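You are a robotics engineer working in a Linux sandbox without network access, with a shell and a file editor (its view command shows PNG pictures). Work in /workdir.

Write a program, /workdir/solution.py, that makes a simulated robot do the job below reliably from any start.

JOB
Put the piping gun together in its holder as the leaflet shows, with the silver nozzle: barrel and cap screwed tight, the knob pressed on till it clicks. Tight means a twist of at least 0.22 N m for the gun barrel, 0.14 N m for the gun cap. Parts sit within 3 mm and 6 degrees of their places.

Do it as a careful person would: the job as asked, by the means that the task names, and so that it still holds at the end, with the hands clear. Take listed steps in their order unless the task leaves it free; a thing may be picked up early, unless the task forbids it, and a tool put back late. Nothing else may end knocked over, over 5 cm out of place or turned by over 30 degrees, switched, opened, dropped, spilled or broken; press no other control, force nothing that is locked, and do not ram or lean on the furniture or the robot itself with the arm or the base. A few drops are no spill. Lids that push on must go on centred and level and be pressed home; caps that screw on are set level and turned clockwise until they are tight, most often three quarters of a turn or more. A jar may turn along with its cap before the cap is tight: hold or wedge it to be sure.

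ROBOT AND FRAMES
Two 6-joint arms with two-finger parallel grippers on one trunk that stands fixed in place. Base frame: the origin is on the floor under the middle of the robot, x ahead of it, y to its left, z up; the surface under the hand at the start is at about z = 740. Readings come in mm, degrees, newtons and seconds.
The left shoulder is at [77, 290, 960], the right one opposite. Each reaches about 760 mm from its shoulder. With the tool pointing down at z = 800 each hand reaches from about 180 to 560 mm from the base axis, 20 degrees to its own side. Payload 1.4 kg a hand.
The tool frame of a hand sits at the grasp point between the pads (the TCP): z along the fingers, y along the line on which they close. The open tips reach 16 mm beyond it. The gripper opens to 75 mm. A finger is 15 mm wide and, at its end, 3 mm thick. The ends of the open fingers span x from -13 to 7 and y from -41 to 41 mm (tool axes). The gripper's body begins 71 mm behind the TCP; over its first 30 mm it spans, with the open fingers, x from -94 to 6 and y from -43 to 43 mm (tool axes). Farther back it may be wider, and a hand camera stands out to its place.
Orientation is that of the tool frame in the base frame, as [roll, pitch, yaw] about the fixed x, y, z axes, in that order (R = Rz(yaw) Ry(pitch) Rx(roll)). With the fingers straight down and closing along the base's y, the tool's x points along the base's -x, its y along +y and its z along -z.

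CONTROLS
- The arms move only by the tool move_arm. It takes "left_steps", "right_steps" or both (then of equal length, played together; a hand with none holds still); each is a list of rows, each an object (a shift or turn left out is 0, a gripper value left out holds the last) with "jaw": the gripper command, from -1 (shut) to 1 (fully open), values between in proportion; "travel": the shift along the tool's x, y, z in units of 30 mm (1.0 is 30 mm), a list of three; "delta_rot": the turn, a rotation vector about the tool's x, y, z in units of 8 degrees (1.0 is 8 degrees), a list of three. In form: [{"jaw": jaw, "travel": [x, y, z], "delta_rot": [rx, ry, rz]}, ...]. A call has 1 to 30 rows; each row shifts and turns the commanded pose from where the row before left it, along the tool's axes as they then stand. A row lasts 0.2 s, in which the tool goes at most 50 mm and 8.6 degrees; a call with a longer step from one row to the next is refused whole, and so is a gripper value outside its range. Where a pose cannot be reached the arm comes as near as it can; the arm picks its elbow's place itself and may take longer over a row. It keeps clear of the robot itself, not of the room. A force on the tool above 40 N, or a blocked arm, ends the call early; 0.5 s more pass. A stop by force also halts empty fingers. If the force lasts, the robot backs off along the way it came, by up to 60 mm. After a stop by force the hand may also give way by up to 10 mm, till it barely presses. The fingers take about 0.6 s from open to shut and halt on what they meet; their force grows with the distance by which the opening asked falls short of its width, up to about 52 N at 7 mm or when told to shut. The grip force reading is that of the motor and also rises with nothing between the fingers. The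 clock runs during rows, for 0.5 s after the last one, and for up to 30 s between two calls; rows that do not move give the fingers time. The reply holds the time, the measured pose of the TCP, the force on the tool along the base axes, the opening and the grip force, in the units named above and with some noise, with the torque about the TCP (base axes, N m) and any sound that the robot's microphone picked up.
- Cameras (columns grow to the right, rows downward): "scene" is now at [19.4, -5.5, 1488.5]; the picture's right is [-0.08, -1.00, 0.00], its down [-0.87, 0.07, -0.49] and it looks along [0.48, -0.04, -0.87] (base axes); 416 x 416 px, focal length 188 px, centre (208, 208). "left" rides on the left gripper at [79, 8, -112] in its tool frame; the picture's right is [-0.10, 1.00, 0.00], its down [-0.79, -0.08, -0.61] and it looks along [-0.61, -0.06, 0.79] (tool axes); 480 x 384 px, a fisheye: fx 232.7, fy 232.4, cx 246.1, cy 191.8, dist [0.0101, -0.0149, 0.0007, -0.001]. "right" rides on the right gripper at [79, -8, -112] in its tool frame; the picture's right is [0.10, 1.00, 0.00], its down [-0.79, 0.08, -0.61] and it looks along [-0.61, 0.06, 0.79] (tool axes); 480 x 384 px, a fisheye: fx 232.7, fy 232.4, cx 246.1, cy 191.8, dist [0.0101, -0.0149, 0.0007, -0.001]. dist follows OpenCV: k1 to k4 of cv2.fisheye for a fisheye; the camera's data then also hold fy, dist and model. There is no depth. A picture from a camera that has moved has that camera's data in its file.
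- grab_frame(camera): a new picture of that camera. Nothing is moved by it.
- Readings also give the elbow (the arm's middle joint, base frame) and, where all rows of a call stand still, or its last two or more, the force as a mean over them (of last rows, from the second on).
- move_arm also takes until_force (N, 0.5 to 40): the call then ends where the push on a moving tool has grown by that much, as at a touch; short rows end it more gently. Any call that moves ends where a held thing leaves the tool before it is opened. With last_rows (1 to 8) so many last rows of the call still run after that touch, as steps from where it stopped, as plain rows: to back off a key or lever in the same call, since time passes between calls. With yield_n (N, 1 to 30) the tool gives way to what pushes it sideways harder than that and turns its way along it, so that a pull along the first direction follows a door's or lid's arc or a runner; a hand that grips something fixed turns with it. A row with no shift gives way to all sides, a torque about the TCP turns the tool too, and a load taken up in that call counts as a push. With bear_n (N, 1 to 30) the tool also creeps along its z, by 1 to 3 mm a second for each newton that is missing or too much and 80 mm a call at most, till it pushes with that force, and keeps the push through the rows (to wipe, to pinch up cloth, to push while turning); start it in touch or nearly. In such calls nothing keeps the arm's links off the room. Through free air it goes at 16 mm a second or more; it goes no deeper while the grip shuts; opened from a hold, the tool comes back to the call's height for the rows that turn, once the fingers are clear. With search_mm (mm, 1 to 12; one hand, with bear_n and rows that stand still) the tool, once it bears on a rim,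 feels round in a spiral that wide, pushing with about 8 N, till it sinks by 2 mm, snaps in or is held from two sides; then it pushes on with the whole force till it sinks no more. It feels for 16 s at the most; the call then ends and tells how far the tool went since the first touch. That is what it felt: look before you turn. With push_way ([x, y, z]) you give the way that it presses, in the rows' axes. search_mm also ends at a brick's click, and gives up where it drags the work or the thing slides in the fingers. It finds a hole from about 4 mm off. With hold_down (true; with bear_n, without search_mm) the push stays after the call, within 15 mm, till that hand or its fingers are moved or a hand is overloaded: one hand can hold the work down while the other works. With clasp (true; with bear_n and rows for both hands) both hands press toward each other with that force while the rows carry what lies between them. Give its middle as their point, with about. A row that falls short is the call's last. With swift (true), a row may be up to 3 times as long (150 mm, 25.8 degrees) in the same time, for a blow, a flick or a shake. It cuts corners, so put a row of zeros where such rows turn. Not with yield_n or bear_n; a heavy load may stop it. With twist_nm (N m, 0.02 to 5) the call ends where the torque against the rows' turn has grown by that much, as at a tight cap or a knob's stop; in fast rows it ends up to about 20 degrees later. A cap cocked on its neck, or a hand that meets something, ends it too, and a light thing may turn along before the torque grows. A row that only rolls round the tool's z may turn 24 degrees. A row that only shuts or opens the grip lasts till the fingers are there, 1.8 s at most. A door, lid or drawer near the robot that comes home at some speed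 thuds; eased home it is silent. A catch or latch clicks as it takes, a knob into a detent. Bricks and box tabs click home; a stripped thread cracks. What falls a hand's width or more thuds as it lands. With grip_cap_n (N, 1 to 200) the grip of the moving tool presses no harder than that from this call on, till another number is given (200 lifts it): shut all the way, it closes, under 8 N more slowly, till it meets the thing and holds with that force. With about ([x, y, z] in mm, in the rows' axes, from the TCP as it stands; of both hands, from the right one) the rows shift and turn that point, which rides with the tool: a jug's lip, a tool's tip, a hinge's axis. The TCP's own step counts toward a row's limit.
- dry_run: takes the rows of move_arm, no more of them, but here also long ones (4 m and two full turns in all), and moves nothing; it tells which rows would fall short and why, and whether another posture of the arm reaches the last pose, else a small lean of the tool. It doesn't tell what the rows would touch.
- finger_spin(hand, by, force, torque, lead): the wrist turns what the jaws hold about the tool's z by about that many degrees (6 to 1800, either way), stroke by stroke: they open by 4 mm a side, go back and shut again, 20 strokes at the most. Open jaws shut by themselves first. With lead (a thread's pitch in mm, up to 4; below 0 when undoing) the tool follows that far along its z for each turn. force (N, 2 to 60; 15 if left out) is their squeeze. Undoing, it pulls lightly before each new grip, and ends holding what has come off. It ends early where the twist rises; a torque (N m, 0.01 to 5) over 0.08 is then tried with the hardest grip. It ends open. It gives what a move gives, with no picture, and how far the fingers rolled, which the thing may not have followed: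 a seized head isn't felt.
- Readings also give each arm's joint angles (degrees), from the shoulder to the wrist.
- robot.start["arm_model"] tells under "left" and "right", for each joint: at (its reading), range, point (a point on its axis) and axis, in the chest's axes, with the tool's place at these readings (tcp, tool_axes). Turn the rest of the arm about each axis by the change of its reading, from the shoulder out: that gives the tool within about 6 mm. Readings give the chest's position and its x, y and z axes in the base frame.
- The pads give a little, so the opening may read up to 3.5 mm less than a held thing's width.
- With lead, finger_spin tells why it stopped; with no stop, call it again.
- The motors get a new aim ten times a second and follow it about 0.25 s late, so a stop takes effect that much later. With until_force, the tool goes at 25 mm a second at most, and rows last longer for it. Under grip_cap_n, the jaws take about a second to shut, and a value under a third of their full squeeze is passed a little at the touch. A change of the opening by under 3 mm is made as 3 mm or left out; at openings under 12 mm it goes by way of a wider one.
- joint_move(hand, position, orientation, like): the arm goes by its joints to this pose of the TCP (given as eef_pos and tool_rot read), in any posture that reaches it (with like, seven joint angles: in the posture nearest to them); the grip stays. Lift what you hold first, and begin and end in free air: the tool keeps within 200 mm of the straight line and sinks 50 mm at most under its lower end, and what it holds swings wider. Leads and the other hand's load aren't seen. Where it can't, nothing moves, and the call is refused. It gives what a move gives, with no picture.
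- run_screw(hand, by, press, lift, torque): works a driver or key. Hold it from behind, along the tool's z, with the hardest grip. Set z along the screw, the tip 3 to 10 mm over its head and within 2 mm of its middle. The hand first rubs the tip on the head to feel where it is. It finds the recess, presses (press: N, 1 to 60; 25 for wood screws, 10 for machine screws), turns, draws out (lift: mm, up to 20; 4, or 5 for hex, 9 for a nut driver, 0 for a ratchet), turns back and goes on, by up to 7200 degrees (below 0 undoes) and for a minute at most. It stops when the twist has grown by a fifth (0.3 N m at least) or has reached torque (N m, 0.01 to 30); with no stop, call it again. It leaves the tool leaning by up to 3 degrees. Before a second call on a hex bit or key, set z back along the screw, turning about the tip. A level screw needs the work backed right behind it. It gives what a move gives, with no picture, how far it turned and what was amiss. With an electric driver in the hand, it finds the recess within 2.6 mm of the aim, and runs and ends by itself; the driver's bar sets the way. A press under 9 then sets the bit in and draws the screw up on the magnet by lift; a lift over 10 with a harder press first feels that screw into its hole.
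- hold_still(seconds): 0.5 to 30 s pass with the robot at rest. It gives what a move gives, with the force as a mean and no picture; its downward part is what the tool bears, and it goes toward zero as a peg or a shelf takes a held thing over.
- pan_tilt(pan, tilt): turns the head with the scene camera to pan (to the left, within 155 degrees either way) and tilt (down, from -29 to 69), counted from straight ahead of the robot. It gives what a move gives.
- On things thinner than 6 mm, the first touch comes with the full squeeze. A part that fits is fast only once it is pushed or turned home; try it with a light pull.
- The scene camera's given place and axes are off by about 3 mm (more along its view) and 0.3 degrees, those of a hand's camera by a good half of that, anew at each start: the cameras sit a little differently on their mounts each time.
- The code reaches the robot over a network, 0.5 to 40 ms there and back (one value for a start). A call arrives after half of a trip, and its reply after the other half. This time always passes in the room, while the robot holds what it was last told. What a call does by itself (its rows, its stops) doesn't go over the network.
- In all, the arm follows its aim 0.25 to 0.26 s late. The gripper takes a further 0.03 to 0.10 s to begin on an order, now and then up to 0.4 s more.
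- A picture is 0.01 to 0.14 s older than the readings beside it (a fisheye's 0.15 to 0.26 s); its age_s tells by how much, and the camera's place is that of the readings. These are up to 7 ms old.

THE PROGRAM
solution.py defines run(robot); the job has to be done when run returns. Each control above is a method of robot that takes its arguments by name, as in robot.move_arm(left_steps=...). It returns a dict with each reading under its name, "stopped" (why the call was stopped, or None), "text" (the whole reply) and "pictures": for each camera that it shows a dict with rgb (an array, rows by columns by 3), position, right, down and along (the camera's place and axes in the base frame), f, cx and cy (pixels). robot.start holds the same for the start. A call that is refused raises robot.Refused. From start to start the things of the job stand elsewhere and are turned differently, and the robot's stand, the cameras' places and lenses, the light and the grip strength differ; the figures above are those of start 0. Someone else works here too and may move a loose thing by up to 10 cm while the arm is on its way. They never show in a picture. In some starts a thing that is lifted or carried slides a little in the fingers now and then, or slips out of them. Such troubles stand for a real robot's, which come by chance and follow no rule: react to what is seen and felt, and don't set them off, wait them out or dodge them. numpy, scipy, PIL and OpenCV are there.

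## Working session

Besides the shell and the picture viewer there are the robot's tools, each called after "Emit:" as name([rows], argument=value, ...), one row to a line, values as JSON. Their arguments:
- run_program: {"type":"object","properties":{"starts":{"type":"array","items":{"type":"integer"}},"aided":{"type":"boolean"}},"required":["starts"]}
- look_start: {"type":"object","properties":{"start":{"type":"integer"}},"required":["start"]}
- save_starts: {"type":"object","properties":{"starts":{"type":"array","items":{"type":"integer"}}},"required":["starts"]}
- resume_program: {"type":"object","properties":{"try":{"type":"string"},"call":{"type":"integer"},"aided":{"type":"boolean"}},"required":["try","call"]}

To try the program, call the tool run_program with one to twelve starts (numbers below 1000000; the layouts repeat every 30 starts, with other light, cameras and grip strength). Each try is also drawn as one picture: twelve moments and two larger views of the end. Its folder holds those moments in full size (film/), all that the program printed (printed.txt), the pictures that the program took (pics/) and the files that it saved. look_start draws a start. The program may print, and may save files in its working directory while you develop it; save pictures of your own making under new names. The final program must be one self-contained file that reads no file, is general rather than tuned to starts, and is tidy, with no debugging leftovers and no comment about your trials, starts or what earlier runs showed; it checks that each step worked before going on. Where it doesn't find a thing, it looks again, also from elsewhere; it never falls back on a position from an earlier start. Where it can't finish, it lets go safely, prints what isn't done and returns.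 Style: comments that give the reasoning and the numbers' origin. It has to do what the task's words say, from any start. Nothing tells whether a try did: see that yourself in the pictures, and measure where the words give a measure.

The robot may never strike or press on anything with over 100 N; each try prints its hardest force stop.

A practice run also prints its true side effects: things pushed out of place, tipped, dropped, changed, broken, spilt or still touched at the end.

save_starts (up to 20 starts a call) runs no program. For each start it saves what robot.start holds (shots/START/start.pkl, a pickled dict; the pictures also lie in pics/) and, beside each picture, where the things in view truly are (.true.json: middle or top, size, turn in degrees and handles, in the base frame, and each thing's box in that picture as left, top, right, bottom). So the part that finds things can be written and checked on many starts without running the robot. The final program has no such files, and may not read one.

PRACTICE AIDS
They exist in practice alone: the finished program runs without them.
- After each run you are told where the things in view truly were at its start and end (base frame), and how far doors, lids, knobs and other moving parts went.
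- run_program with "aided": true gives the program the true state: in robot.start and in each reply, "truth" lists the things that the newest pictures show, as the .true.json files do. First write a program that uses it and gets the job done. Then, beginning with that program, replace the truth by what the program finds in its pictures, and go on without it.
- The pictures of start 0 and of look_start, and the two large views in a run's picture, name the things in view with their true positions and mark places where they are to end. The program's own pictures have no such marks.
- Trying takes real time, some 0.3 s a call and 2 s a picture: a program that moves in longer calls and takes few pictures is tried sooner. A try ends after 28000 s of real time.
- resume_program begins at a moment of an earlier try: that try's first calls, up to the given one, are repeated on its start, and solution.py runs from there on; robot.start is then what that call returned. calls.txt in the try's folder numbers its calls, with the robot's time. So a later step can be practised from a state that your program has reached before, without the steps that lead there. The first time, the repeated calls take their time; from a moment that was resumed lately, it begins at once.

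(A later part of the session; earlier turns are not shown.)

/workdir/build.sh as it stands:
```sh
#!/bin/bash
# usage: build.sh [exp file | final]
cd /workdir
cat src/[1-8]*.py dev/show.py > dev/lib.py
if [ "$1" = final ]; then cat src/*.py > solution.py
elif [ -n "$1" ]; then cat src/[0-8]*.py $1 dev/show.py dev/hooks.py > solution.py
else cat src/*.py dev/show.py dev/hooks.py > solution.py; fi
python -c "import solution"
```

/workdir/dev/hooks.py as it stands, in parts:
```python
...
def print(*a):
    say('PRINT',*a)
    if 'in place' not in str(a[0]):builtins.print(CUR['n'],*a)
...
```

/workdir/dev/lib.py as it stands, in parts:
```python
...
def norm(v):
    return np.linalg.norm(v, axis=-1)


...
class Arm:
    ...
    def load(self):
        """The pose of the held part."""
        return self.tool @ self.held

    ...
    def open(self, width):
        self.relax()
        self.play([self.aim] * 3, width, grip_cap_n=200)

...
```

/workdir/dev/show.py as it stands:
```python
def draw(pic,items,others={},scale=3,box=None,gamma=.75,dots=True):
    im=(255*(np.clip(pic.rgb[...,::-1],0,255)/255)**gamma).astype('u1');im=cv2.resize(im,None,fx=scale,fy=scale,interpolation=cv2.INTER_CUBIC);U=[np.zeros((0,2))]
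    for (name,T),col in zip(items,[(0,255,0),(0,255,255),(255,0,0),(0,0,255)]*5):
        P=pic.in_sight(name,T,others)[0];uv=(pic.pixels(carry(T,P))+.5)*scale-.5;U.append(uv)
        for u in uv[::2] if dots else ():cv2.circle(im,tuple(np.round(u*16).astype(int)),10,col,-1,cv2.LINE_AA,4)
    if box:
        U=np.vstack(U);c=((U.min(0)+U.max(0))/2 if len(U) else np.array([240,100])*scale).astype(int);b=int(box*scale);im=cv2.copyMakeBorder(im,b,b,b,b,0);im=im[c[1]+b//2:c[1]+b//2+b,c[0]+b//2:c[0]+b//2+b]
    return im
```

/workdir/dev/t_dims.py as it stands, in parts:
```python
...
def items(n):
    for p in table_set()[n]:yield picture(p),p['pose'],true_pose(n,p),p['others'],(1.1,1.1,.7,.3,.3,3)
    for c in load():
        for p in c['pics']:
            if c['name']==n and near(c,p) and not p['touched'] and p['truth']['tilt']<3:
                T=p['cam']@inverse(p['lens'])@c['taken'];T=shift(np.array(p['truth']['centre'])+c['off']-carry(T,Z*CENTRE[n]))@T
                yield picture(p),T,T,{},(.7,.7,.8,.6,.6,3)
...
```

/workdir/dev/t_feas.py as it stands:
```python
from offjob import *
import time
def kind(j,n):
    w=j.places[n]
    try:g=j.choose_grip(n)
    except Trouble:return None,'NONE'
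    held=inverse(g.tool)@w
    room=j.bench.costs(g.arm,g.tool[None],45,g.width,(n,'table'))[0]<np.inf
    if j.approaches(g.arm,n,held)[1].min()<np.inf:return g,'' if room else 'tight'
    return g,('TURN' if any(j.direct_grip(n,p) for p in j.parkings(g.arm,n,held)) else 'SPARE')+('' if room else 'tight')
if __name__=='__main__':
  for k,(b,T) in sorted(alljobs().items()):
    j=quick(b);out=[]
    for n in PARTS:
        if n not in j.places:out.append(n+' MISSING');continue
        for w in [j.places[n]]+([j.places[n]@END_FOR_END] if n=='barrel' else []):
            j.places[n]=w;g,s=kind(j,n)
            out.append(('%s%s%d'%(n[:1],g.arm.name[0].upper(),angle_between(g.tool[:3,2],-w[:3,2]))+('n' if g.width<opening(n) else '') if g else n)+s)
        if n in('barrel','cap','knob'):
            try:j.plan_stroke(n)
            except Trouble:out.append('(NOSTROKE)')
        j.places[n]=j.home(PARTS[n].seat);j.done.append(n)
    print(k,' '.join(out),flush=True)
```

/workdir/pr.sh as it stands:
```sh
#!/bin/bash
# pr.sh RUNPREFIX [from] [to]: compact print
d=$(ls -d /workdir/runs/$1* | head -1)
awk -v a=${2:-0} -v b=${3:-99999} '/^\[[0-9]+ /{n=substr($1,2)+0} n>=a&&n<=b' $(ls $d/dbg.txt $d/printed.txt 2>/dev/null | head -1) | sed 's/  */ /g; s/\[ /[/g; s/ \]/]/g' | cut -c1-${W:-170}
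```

```bash
cd /workdir && for s in 149 126 140 145; do echo == $s; cat runs/031_start$s/printed.txt | head -60; done
```

```text
== 149
54 Trouble: the collar is no longer there.
63 Trouble: the collar lies where no grip takes it.
69 Trouble: no hand can get a look at the collar.
71 Trouble: no hand can get a look at the collar.
73 Trouble: no hand can get a look at the collar.
75 Trouble: no hand can get a look at the collar.
80 Trouble: the collar lies where no grip takes it.
89 Trouble: the collar lies where no grip takes it.
95 Trouble: no hand can get a look at the collar.
101 Trouble: the collar lies where no grip takes it.
101 Stopped: the collar could not be fitted.
102 Not done: collar, nozzle, barrel, plunger, cap, sleeve, knob.
== 126
65 Trouble: test drop of the collar.
134 Trouble: test drop of the nozzle.
214 Trouble: test drop of the barrel.
249 Trouble: the barrel has to be taken anew.
455 Trouble: test drop of the plunger.
480 Trouble: the fingers have not got the plunger.
500 Trouble: the fingers have not got the plunger.
530 Trouble: the fingers have not got the plunger.
554 Trouble: the fingers have not got the plunger.
582 Trouble: the fingers have not got the plunger.
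609 Trouble: the fingers have not got the plunger.
630 Trouble: the fingers have not got the plunger.
660 Trouble: the fingers have not got the plunger.
692 Trouble: the fingers have not got the plunger.
692 Stopped: the plunger could not be fitted.
693 Not done: plunger, cap, sleeve, knob.
== 140
64 Trouble: test drop of the collar.
127 Trouble: no hand can get a look at the nozzle.
145 Trouble: the nozzle is no longer there.
171 Trouble: test drop of the nozzle.
193 Trouble: the nozzle is no longer there.
274 Trouble: test drop of the barrel.
284 Trouble: the barrel lies where no grip takes it.
293 Trouble: the barrel lies where no grip takes it.
302 Trouble: the barrel lies where no grip takes it.
311 Trouble: the barrel lies where no grip takes it.
320 Trouble: the barrel lies where no grip takes it.
329 Trouble: the barrel lies where no grip takes it.
338 Trouble: the barrel lies where no grip takes it.
347 Trouble: the barrel lies where no grip takes it.
356 Trouble: the barrel lies where no grip takes it.
356 Stopped: the barrel could not be fitted.
357 Not done: barrel, plunger, cap, sleeve, knob.
== 145
67 Trouble: test drop of the collar.
104 Trouble: the collar has to be taken anew.
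130 Trouble: stopped in row 5 (left hand): the force on the tool passed its limit at 44 N (the readings are from after the stop); the commanded pose is now the measured one.
446 Trouble: test drop of the nozzle.
500 Trouble: the nozzle does not sit on the gun.
516 Trouble: no hand can get a look at the nozzle.
522 Trouble: no hand can get a look at the nozzle.
530 Trouble: no hand can get a look at the nozzle.
536 Trouble: no hand can get a look at the nozzle.
550 Trouble: no hand can get a look at the nozzle.
556 Trouble: no hand can get a look at the nozzle.
558 Trouble: no hand can get a look at the nozzle.
560 Trouble: no hand can get a look at the nozzle.
560 Stopped: the nozzle could not be fitted.
560 Not done: nozzle, barrel, plunger, cap, sleeve, knob.
```

```bash
cd /workdir && W=200 ./pr.sh 031_start149 40 101 | grep -v '  fit holder' | head -80; ls runs/031_start149 runs/031_start149/film | head -40; cat dev/t_feas2.py; cat dev/offjob.py; cat dev/t_why2.py dev/why.py
```

```text
[42 89] fit holder 0.79 d [-0.14 -0.1 0.39 -0.05 -0.05 -0.07] mid [392.1 100.4 769.2] tilt 0.1 
[45 95] fit holder 0.76 d [0.47 -0.5 0.02 -0.04 0.02 -0.09] mid [392.7 99.9 768.9] tilt 0.0 
[45 95] > add collar
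[45 95] SNAP 
[45 95] > find collar
[45 95] > survey
[48 102] > inspect collar
[51 107] around 1.00 overlap 0.96
[51 107] recognise collar [233.4 262.2 749.7] tilt 0 head 29 truth [227.0, 260.0, 752.0] yaw 168.0 tilt 0
[51 107] < inspect True
[51 107] > pick collar
[54 111] fit collar 0.00 d [0.26 -0.28 0. -0. -0. 0.15] mid [227.8 256.1 749.7] tilt 0.0 [184.0, 197.0, 752.0] yaw 168.0 tilt 0
[54 111] < pick TROUBLE the collar is no longer there
[54 111] < add TROUBLE the collar is no longer there
[54 111] PRINT Trouble: the collar is no longer there.
[54 111] > recover collar
[57 114] > add collar
[57 114] SNAP 
[57 114] > find collar
[57 114] > survey
[60 118] > inspect collar
[63 126] around 0.96 overlap 0.80
[63 126] recognise collar [189.9 199.5 750.7] tilt 0 head -67 truth [184.0, 197.0, 752.0] yaw 168.0 tilt 0
[63 126] < inspect True
[63 126] > pick collar
[63 126] < pick TROUBLE the collar lies where no grip takes it
[63 126] < add TROUBLE the collar lies where no grip takes it
[63 126] PRINT Trouble: the collar lies where no grip takes it.
[63 126] > recover collar
[66 131] > add collar
[66 131] SNAP 
[66 131] > find collar
[66 131] > survey
[69 136] > inspect collar
[69 136] < inspect TROUBLE no hand can get a look at the collar
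[69 136] < find TROUBLE no hand can get a look at the collar
[69 136] < add TROUBLE no hand can get a look at the collar
[69 136] PRINT Trouble: no hand can get a look at the collar.
[69 136] > recover collar
[69 136] > add collar
[69 136] SNAP 
[69 136] > find collar
[69 136] > survey
[71 139] > inspect collar
[71 139] < inspect TROUBLE no hand can get a look at the collar
[71 139] < find TROUBLE no hand can get a look at the collar
[71 139] < add TROUBLE no hand can get a look at the collar
[71 139] PRINT Trouble: no hand can get a look at the collar.
[71 139] > recover collar
[71 139] > add collar
[71 139] SNAP 
[71 139] > find collar
[71 139] > survey
[73 141] > inspect collar
[73 141] < inspect TROUBLE no hand can get a look at the collar
[73 141] < find TROUBLE no hand can get a look at the collar
[73 141] < add TROUBLE no hand can get a look at the collar
[73 141] PRINT Trouble: no hand can get a look at the collar.
[73 141] > recover collar
[73 141] > add collar
[73 141] SNAP 
[73 141] > find collar
[73 141] > survey
[75 144] > inspect collar
[75 144] < inspect TROUBLE no hand can get a look at the collar
[75 144] < find TROUBLE no hand can get a look at the collar
[75 144] < add TROUBLE no hand can get a look at the collar
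[75 144] PRINT Trouble: no hand can get a look at the collar.
[75 144] > recover collar
[75 144] > add collar
[75 144] SNAP 
[75 144] > find collar
[75 144] > survey
[77 147] > inspect collar
[80 155] around 0.98 overlap 0.81
[80 155] recognise collar [190. 199.5 750.6] tilt 0 head -20 truth [184.0, 197.0, 752.0] yaw 168.0 tilt 0
[80 155] < inspect True
[80 155] > pick collar
[80 155] < pick TROUBLE the collar lies where no grip takes it
[80 155] < add TROUBLE the collar lies where no grip takes it
runs/031_start149:
calls.txt
dbg.txt
film
film.png
log.pkl
pics
printed.txt
snap45.pkl
snap57.pkl
snap66.pkl
snap69.pkl
snap71.pkl
snap73.pkl
snap75.pkl
snap83.pkl
snap92.pkl
snap95.pkl
solution.py

runs/031_start149/film:
00_0s.png
01_15s.png
02_34s.png
03_65s.png
04_83s.png
05_101s.png
06_114s.png
07_135s.png
08_141s.png
09_164s.png
10_182s.png
11_204s.png
from t_feas import *
from collections import Counter
seed=int(sys.argv[1]);mode=sys.argv[2];rng=np.random.default_rng(seed);C=Counter();J=alljobs()
for k,(b,T) in sorted(J.items()):
    j=quick(b)
    for n in PARTS:
        w0=j.places.pop(n)
        for rep in range(int(sys.argv[3])):
            for _ in range(50):
                if mode=='move':
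                    a=rng.uniform(0,360);d=turn(2,a)[:3,0]*rng.uniform(30,100);m=middle_of(n,w0)
                    w=shift(m+d)@turn(2,rng.uniform(-25,25)*(n=='barrel'))@shift(-m)@w0
                    if n=='barrel' and rng.random()<.5:w=w@END_FOR_END
                else:
                    m=middle_of(n,w0);h=j.home(0)[:3,3];p=(m+(h-m)*rng.uniform(0,1)+rng.normal(0,35,3))*(1,1,0)
                    ways=resting_poses(n,10);ly=[x for x in ways if is_lying(x)];st=[x for x in ways if not is_lying(x)]
                    ways=ly if rng.random()<.6 or n in('barrel','plunger','nozzle') else st;w=shift(p)@ways[rng.integers(len(ways))]
                P=carry(w,np.vstack([hull_points(bl) for bl in SHAPES[n].blocks]+[skin(n)[::40]]))
                ds=j.bench.distances(P);ds['plinth']=ds['plinth']+10
                if min(v.min() for kk,v in ds.items() if kk!='table')>2 and Picture.lookup(b['open_cells'],(P[:,1::-1]-MAP_ORIGIN[::-1])/MAP_CELL).all():break
            else:continue
            j.places[n]=w;g,s=kind(j,n);C[n,s]+=1
            if s.startswith(('NONE','SPARE')):
                ds={kk:v.min() for kk,v in j.bench.distances(P).items() if kk not in(n,'table')};near=sorted(ds,key=ds.get)[:2]
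                print(k,n,s,middle_of(n,w).round(),w[:3,2].round(1),[(x,round(ds[x])) for x in near],flush=True)
            j.places.pop(n)
        j.places[n]=j.home(PARTS[n].seat);j.done.append(n)
for n in PARTS:print(n,{s:c for (m,s),c in C.items() if m==n})
import sys;sys.path.insert(0,'/workdir/dev');sys.path.insert(0,'/workdir')
import solution as S
from solution import *
from scenes import truth,scenes
S.say=lambda *a:None
class Fake:
    def __init__(s,d):s.d=d
    def pan_tilt(s,**k):pass
    def grab_frame(s,camera):return {'pictures':{'scene':s.d}}
def job_for(d):
    j=restore(Fake(d),'021_start0',34);j.bench=Bench();j.places=j.bench.places;j.done=[]
    for a in j.arms:a.q=PARKED.copy();a.anchor=lambda:None;a.glide=lambda *a,**k:None;a.model.state[:]=0
    j.first_survey();return j
def alljobs():
    try:return pickle.load(open('/tmp/jobs.pkl','rb'))
    except Exception:pass
    out={}
    for k,d,T in scenes():
        j=job_for(d);out[k%30]=(dict(j.bench.__dict__),T)
    pickle.dump(out,open('/tmp/jobs.pkl','wb'));return out
def quick(b):
    j=restore(None,'021_start0',34);j.bench.__dict__.update(b);j.bench.places=j.places=dict(b['places']);j.done=[]
    for a in j.arms:a.q=PARKED.copy();a.model.state[:]=0
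    return j
from builtins import print
from why import *
from collections import Counter
def limits(j,name,pitches=PITCHES):
    pose=j.places[name];print(name,middle_of(name,pose),pose[:3,2].round(2).tolist());rows=[]
    for arm,pitch,hold in product(j.arms,pitches,PARTS[name].holds):
        spun=pose@turn(2,heading(pose[2,:2])) if is_lying(pose) and name!='collar' else pose
        tools=spun@spins(name)@pinch(hold,pitch);tools=tools[(tools[:,2,2]<-.6)&(np.abs(tools[:,2,1])<.55)]
        for T in tools:
            q=np.array([arm.model.angles(shift(0,0,z)@T) for z in(0,22,45)]);jr=joint_room(q).min()
            room=j.bench.room(arm,np.nan_to_num(q),opening(name,5),(name,'table')).min()
            rows.append((min(jr-3,room-2),jr,room,arm,pitch,q[0]))
    for m,jr,room,arm,pitch,q in ranked(rows)[:4]:
        print(arm.name,'pitch',pitch,'joint room %.0f room %.0f'%(jr,room),q);why(j,arm,q,opening(name,5),3)
if __name__=='__main__':
    r,n=sys.argv[1].split(':');j,arm,m=at(r,int(n));limits(j,sys.argv[2])
from offjob import *
np.set_printoptions(precision=0)
def why(j,arm,q,width,top=5):
    fr=arm.model.links(q);balls=np.vstack([finger_balls(width),BODY_BALLS,[*carry(arm.model.mount,-10*Z),CAMERA_RADIUS]])
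    P=np.vstack([carry(fr[-1],balls[:,:3]),*[carry(fr[k],g[:,:3]) for k,g in ARM_BALLS.items()]]);B=np.vstack([balls,*ARM_BALLS.values()])
    o=[]
    for n,d in j.bench.distances(P).items():
        d=d-B[:,3]
        for k in np.argsort(d)[:2]:o.append((d[k],n,B[k],P[k]))
    for d,n,b,p in sorted(o,key=lambda x:x[0])[:top]:print('  %.0f'%d,n,b,p)
    print('  tool z',fr[-1][:3,2].round(2).tolist(),'x',fr[-1][:3,0].round(2).tolist(),'elbow',fr[2][:3,3],'wrist',fr[3][:3,3],fr[4][:3,3])
def at(r,n):
    d='/workdir/runs/'+r.replace('.','_start');import glob
    k=max(x for x in [int(f.split('snap')[-1][:-4]) for f in glob.glob(d+'/snap*.pkl')] if x<=n)
    D=pickle.load(open(d+'/log.pkl','rb'));j=restore(None,r.replace('.','_start'),k)
    rec=[x for x in D['log'] if x['kind']=='rec' and x['n']<=n][-1];j.places.update(rec['places'])
    f=[x for x in D['log'] if x['kind']=='fit' and x['n']<=n and x['name']==rec['name'] and x['others']];f=max([x for x in f if x['n']==f[-1]['n']],key=lambda x:x['score']);j.places[rec['name']]=f['pose']
    if n==rec['n']:
        p=Picture(D['pics'][n]);p.pose=rec['cam'];p.usable=np.frombuffer(zlib.decompress(rec['usable']),'u1').reshape(p.usable.shape);j.places.update(rec['places']);j.places[rec['name']]=j.recognise(p,rec['name'],rec['target'])
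    m=[x for x in D['log'] if x['kind']=='move' and x['n']<=n][-1]
    return j,j.arms[m['arm']=='right'],m
if __name__=='__main__':
  for a in sys.argv[1:]:
    r,n=a.split(':');j,arm,m=at(r,int(n));print(a,m['q'],m['F']);why(j,arm,m['q'],m['w'],7)
```

View /workdir/runs/031_start149/film.png

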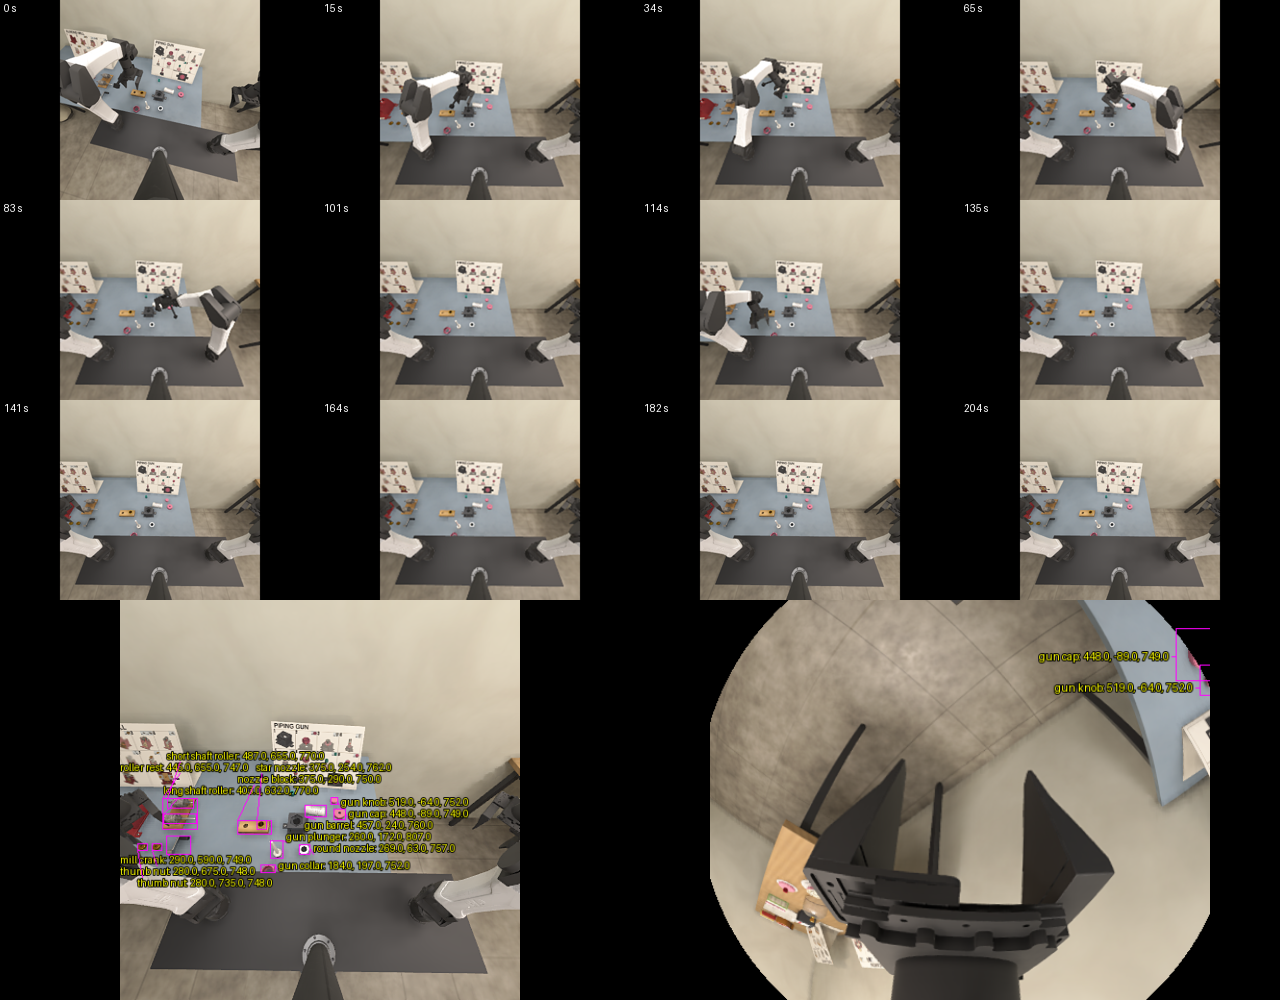

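```bash
cd /workdir && cat dev/t_feas.py; cat dev/t_self3.py | head -50; ls exp; grep -h "out of reach\|keeps clear\|itself" runs/02[5-9]*/dbg.txt runs/03*/dbg.txt | cut -c1-400 | head
```

```text
from offjob import *
import time
def kind(j,n):
    w=j.places[n]
    try:g=j.choose_grip(n)
    except Trouble:return None,'NONE'
    held=inverse(g.tool)@w
    room=j.bench.costs(g.arm,g.tool[None],45,g.width,(n,'table'))[0]<np.inf
    if j.approaches(g.arm,n,held)[1].min()<np.inf:return g,'' if room else 'tight'
    return g,('TURN' if any(j.direct_grip(n,p) for p in j.parkings(g.arm,n,held)) else 'SPARE')+('' if room else 'tight')
if __name__=='__main__':
  for k,(b,T) in sorted(alljobs().items()):
    j=quick(b);out=[]
    for n in PARTS:
        if n not in j.places:out.append(n+' MISSING');continue
        for w in [j.places[n]]+([j.places[n]@END_FOR_END] if n=='barrel' else []):
            j.places[n]=w;g,s=kind(j,n)
            out.append(('%s%s%d'%(n[:1],g.arm.name[0].upper(),angle_between(g.tool[:3,2],-w[:3,2]))+('n' if g.width<opening(n) else '') if g else n)+s)
        if n in('barrel','cap','knob'):
            try:j.plan_stroke(n)
            except Trouble:out.append('(NOSTROKE)')
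        j.places[n]=j.home(PARTS[n].seat);j.done.append(n)
    print(k,' '.join(out),flush=True)
from t_self2 import *
bad=bad[(own(bad)>58)&(forward(1,bad)[:,0,3]>100)]
b=dist(bad,150,860);T=forward(1,bad)
s=(b.min(1)>19)
P=carry(T,balls[:,:3])[np.arange(len(b)),b.argmin(1)]
d=-T[:,0,:3];e=carry(inverse(T),np.c_[np.full(len(T),150),P[:,1],np.minimum(P[:,2],860)][:,None]).reshape(-1,3) if 0 else np.einsum('nij,nj->ni',inverse(T)[:,:3,:],np.c_[np.full(len(T),160),P[:,1],np.minimum(P[:,2],860),np.ones(len(T))])
np.set_printoptions(precision=2)
i=np.flatnonzero(s);i=i[np.argsort(-b.min(1)[i])][:28]
for k in i:print(b[k].argmin(),'%.0f'%b[k].min(),'dir',d[k],'h %.0f'%(T[k,0,3]-160),'ballz %.0f'%P[k,2],'near',e[k].round())
common.py
drop.py
e10.py
e11.py
e12.py
e13.py
e30.py
e31.py
e4.py
e5.py
e6.py
e7.py
e8.py
e9.py
wrist.py
[44 122] !! move_arm None {'left hand out of reach, approached as far as the arm can': "row 11 (row 11: the arm would meet the robot's body; short by 4.0 mm and 1.0 degrees)"}
[44 122] < pick TROUBLE left hand out of reach, approached as far as the arm can
[44 122] < add TROUBLE left hand out of reach, approached as far as the arm can
[44 122] PRINT Trouble: left hand out of reach, approached as far as the arm can.
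[54 137] !! move_arm None {'left hand out of reach, approached as far as the arm can': "row 8 (row 8: the arm would meet the robot's body; short by 4.0 mm and 6.0 degrees)"}
[54 137] < pick TROUBLE left hand out of reach, approached as far as the arm can
[54 137] < add TROUBLE left hand out of reach, approached as far as the arm can
[54 137] PRINT Trouble: left hand out of reach, approached as far as the arm can.
[66 160] !! move_arm None {'left hand out of reach, approached as far as the arm can': "row 10 (row 10: the arm would meet the robot's body; short by 4.0 mm and 6.0 degrees)"}
[66 160] < pick TROUBLE left hand out of reach, approached as far as the arm can
```

```bash
cd /workdir && cat > dev/t_moves.py <<'E'
import pickle,glob,numpy as np,sys
np.set_printoptions(precision=0,suppress=True)
N=['gun collar','round nozzle','gun barrel','gun plunger','gun cap','dose sleeve','gun knob']
n=0
for d in sorted(glob.glob('/workdir/runs/02[0-9]_*'))+sorted(glob.glob('/workdir/runs/03[0-9]_*')):
    try:D=pickle.load(open(d+'/log.pkl','rb'))
    except Exception:continue
    last={};held=set();allp={}
    mv=[x for x in D['log'] if x['kind']=='move' and x['holds']]
    first={}
    for x in mv:first.setdefault(x['holds'],x['n'])
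    got=False
    for k,p in sorted(D['pics'].items()):
        t=p.get('truth')
        if not t:continue
        t=t['things'] if isinstance(t,dict) else t
        got=True
        for x in t:
            if 'centre' not in x:continue
            c=np.array(x['centre']);nm=x['name']
            short=nm.split()[-1]
            if nm in last and np.linalg.norm(c-last[nm][0])>12 and k<first.get(short,1e9) and abs(c[2]-last[nm][0][2])<3:
                o=sorted((np.linalg.norm((v[0]-c)[:2]),m) for m,v in last.items() if m!=nm)[:2]
                print(d[-12:],k,nm,last[nm][0],'->',c,'d %.0f'%np.linalg.norm(c-last[nm][0]),'dyaw',round(x['yaw']-last[nm][1]),[(round(a),b) for a,b in o])
            last[nm]=(c,x['yaw'])
    n+=got
print(n)
E
python dev/t_moves.py
```

```text
Traceback (most recent call last):
  File "/workdir/dev/t_moves.py", line 13, in <module>
    for k,p in sorted(D['pics'].items()):
                      ~^^^^^^^^
KeyError: 'pics'
```

```bash
cd /workdir && ./build.sh && cd dev && python t_why2.py 031.149:63 collar; python t_why2.py 031.140:284 barrel
```

```text
collar [190. 200. 751.] [0.0, -0.0, 1.0]
left pitch -15 joint room 29 room -10 [ 23.  18. 146.  25.  81.  38.]
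  -10 plunger [-46. -40. -56.  13.] [261. 179. 810.]
  -6 plunger [ -44.    0. -125.   47.] [265. 222. 877.]
  -1 plinth [ 6. 31. 15.  2.] [175. 227. 755.]
  tool z [-0.25, -0.07, -0.97] x [-0.92, -0.28, 0.26] elbow [ 174.  265. 1209.] wrist [289. 219. 989.] [275. 225. 917.]
left pitch 0 joint room 19 room -11 [ 32.   5. 156.  16.  91.  48.]
  -11 plinth [  84.    9. -121.   24.] [108. 183. 889.]
  -8 plunger [-78. -40. -68.  14.] [277. 184. 836.]
  -3 plinth [ -5.  40. -48.  13.] [184. 240. 816.]
  tool z [-0.0, 0.0, -1.0] x [-0.96, -0.29, 0.0] elbow [ 115.  281. 1220.] wrist [ 233.  211. 1009.] [233. 212. 935.]
left pitch -30 joint room 40 room -12 [ 17.  32. 135.  35.  75.  29.]
  -12 plunger [-46. -40. -56.  13.] [272. 182. 792.]
  -3 plunger [-33. -27. -87.  18.] [272. 196. 825.]
  -2 plinth [ 6. 31. 15.  2.] [174. 227. 757.]
  tool z [-0.48, -0.14, -0.87] x [-0.83, -0.25, 0.5] elbow [ 235.  257. 1182.] wrist [342. 226. 955.] [311. 236. 889.]
left pitch -15 joint room 37 room -17 [ 44.  23. 138.  31.  90.   0.]
  -16 plunger [ -44.    0. -125.   47.] [247. 146. 877.]
  -13 plunger [-55.  27. -87.  18.] [266. 165. 837.]
  -11 plinth [  6. -31.  15.   2.] [164. 181. 755.]
  tool z [-0.19, 0.18, -0.97] x [-0.7, 0.66, 0.26] elbow [ 168.  217. 1201.] wrist [268. 124. 988.] [255. 138. 917.]
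barrel [330. -65. 760.] [0.02, 1.0, 0.0]
right pitch 70 joint room 38 room -7 [ 63.  51.  91.  43. 125. -18.]
  -7 holder [ -1. -26.  15.   2.] [357. -35. 768.]
  -7 holder [ -7. -27.   5.   4.] [354. -25. 775.]
  -6 knob [ 1. 28. -6.  6.] [299. -28. 759.]
  tool z [0.46, -0.35, -0.81] x [-0.19, -0.94, 0.3] elbow [ 171.  -97. 1120.] wrist [261.  78. 963.] [258.  70. 890.]
left pitch 60 joint room -5 room -7 [ 44.  38. 139. -36.  86. 123.]
  -7 holder [ -7. -27.   5.   4.] [354. -25. 773.]
  -7 holder [ -1. -26.  15.   2.] [357. -36. 768.]
  -5 knob [ 3. 27.  6.  4.] [305. -34. 750.]
  tool z [0.42, -0.51, -0.75] x [-0.27, -0.86, 0.43] elbow [ 178.  176. 1170.] wrist [233. 127. 928.] [268.  94. 873.]
right pitch 60 joint room 21 room -7 [ 63.  62.  74.  61. 127. -11.]
  -7 holder [ -7. -27.   5.   4.] [354. -25. 774.]
  -7 holder [ -1. -26.  15.   2.] [357. -36. 768.]
  -5 knob [ 3. 27.  6.  4.] [305. -34. 750.]
  tool z [0.42, -0.51, -0.75] x [-0.27, -0.86, 0.43] elbow [ 182.  -73. 1078.] wrist [278. 116. 942.] [268.  94. 873.]
right pitch 90 joint room 56 room -7 [ 55.  31. 119.  15. 106. -36.]
  -7 holder [ -1. -26.  15.   2.] [357. -63. 764.]
  -7 holder [  6. -26.  15.   2.] [357. -70. 764.]
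  -6 knob [-7. 27.  5.  4.] [303. -56. 755.]
  tool z [0.34, -0.01, -0.94] x [-0.02, -1.0, -0.0] elbow [ 160. -170. 1181.] wrist [262. -30. 998.] [271. -19. 925.]
```

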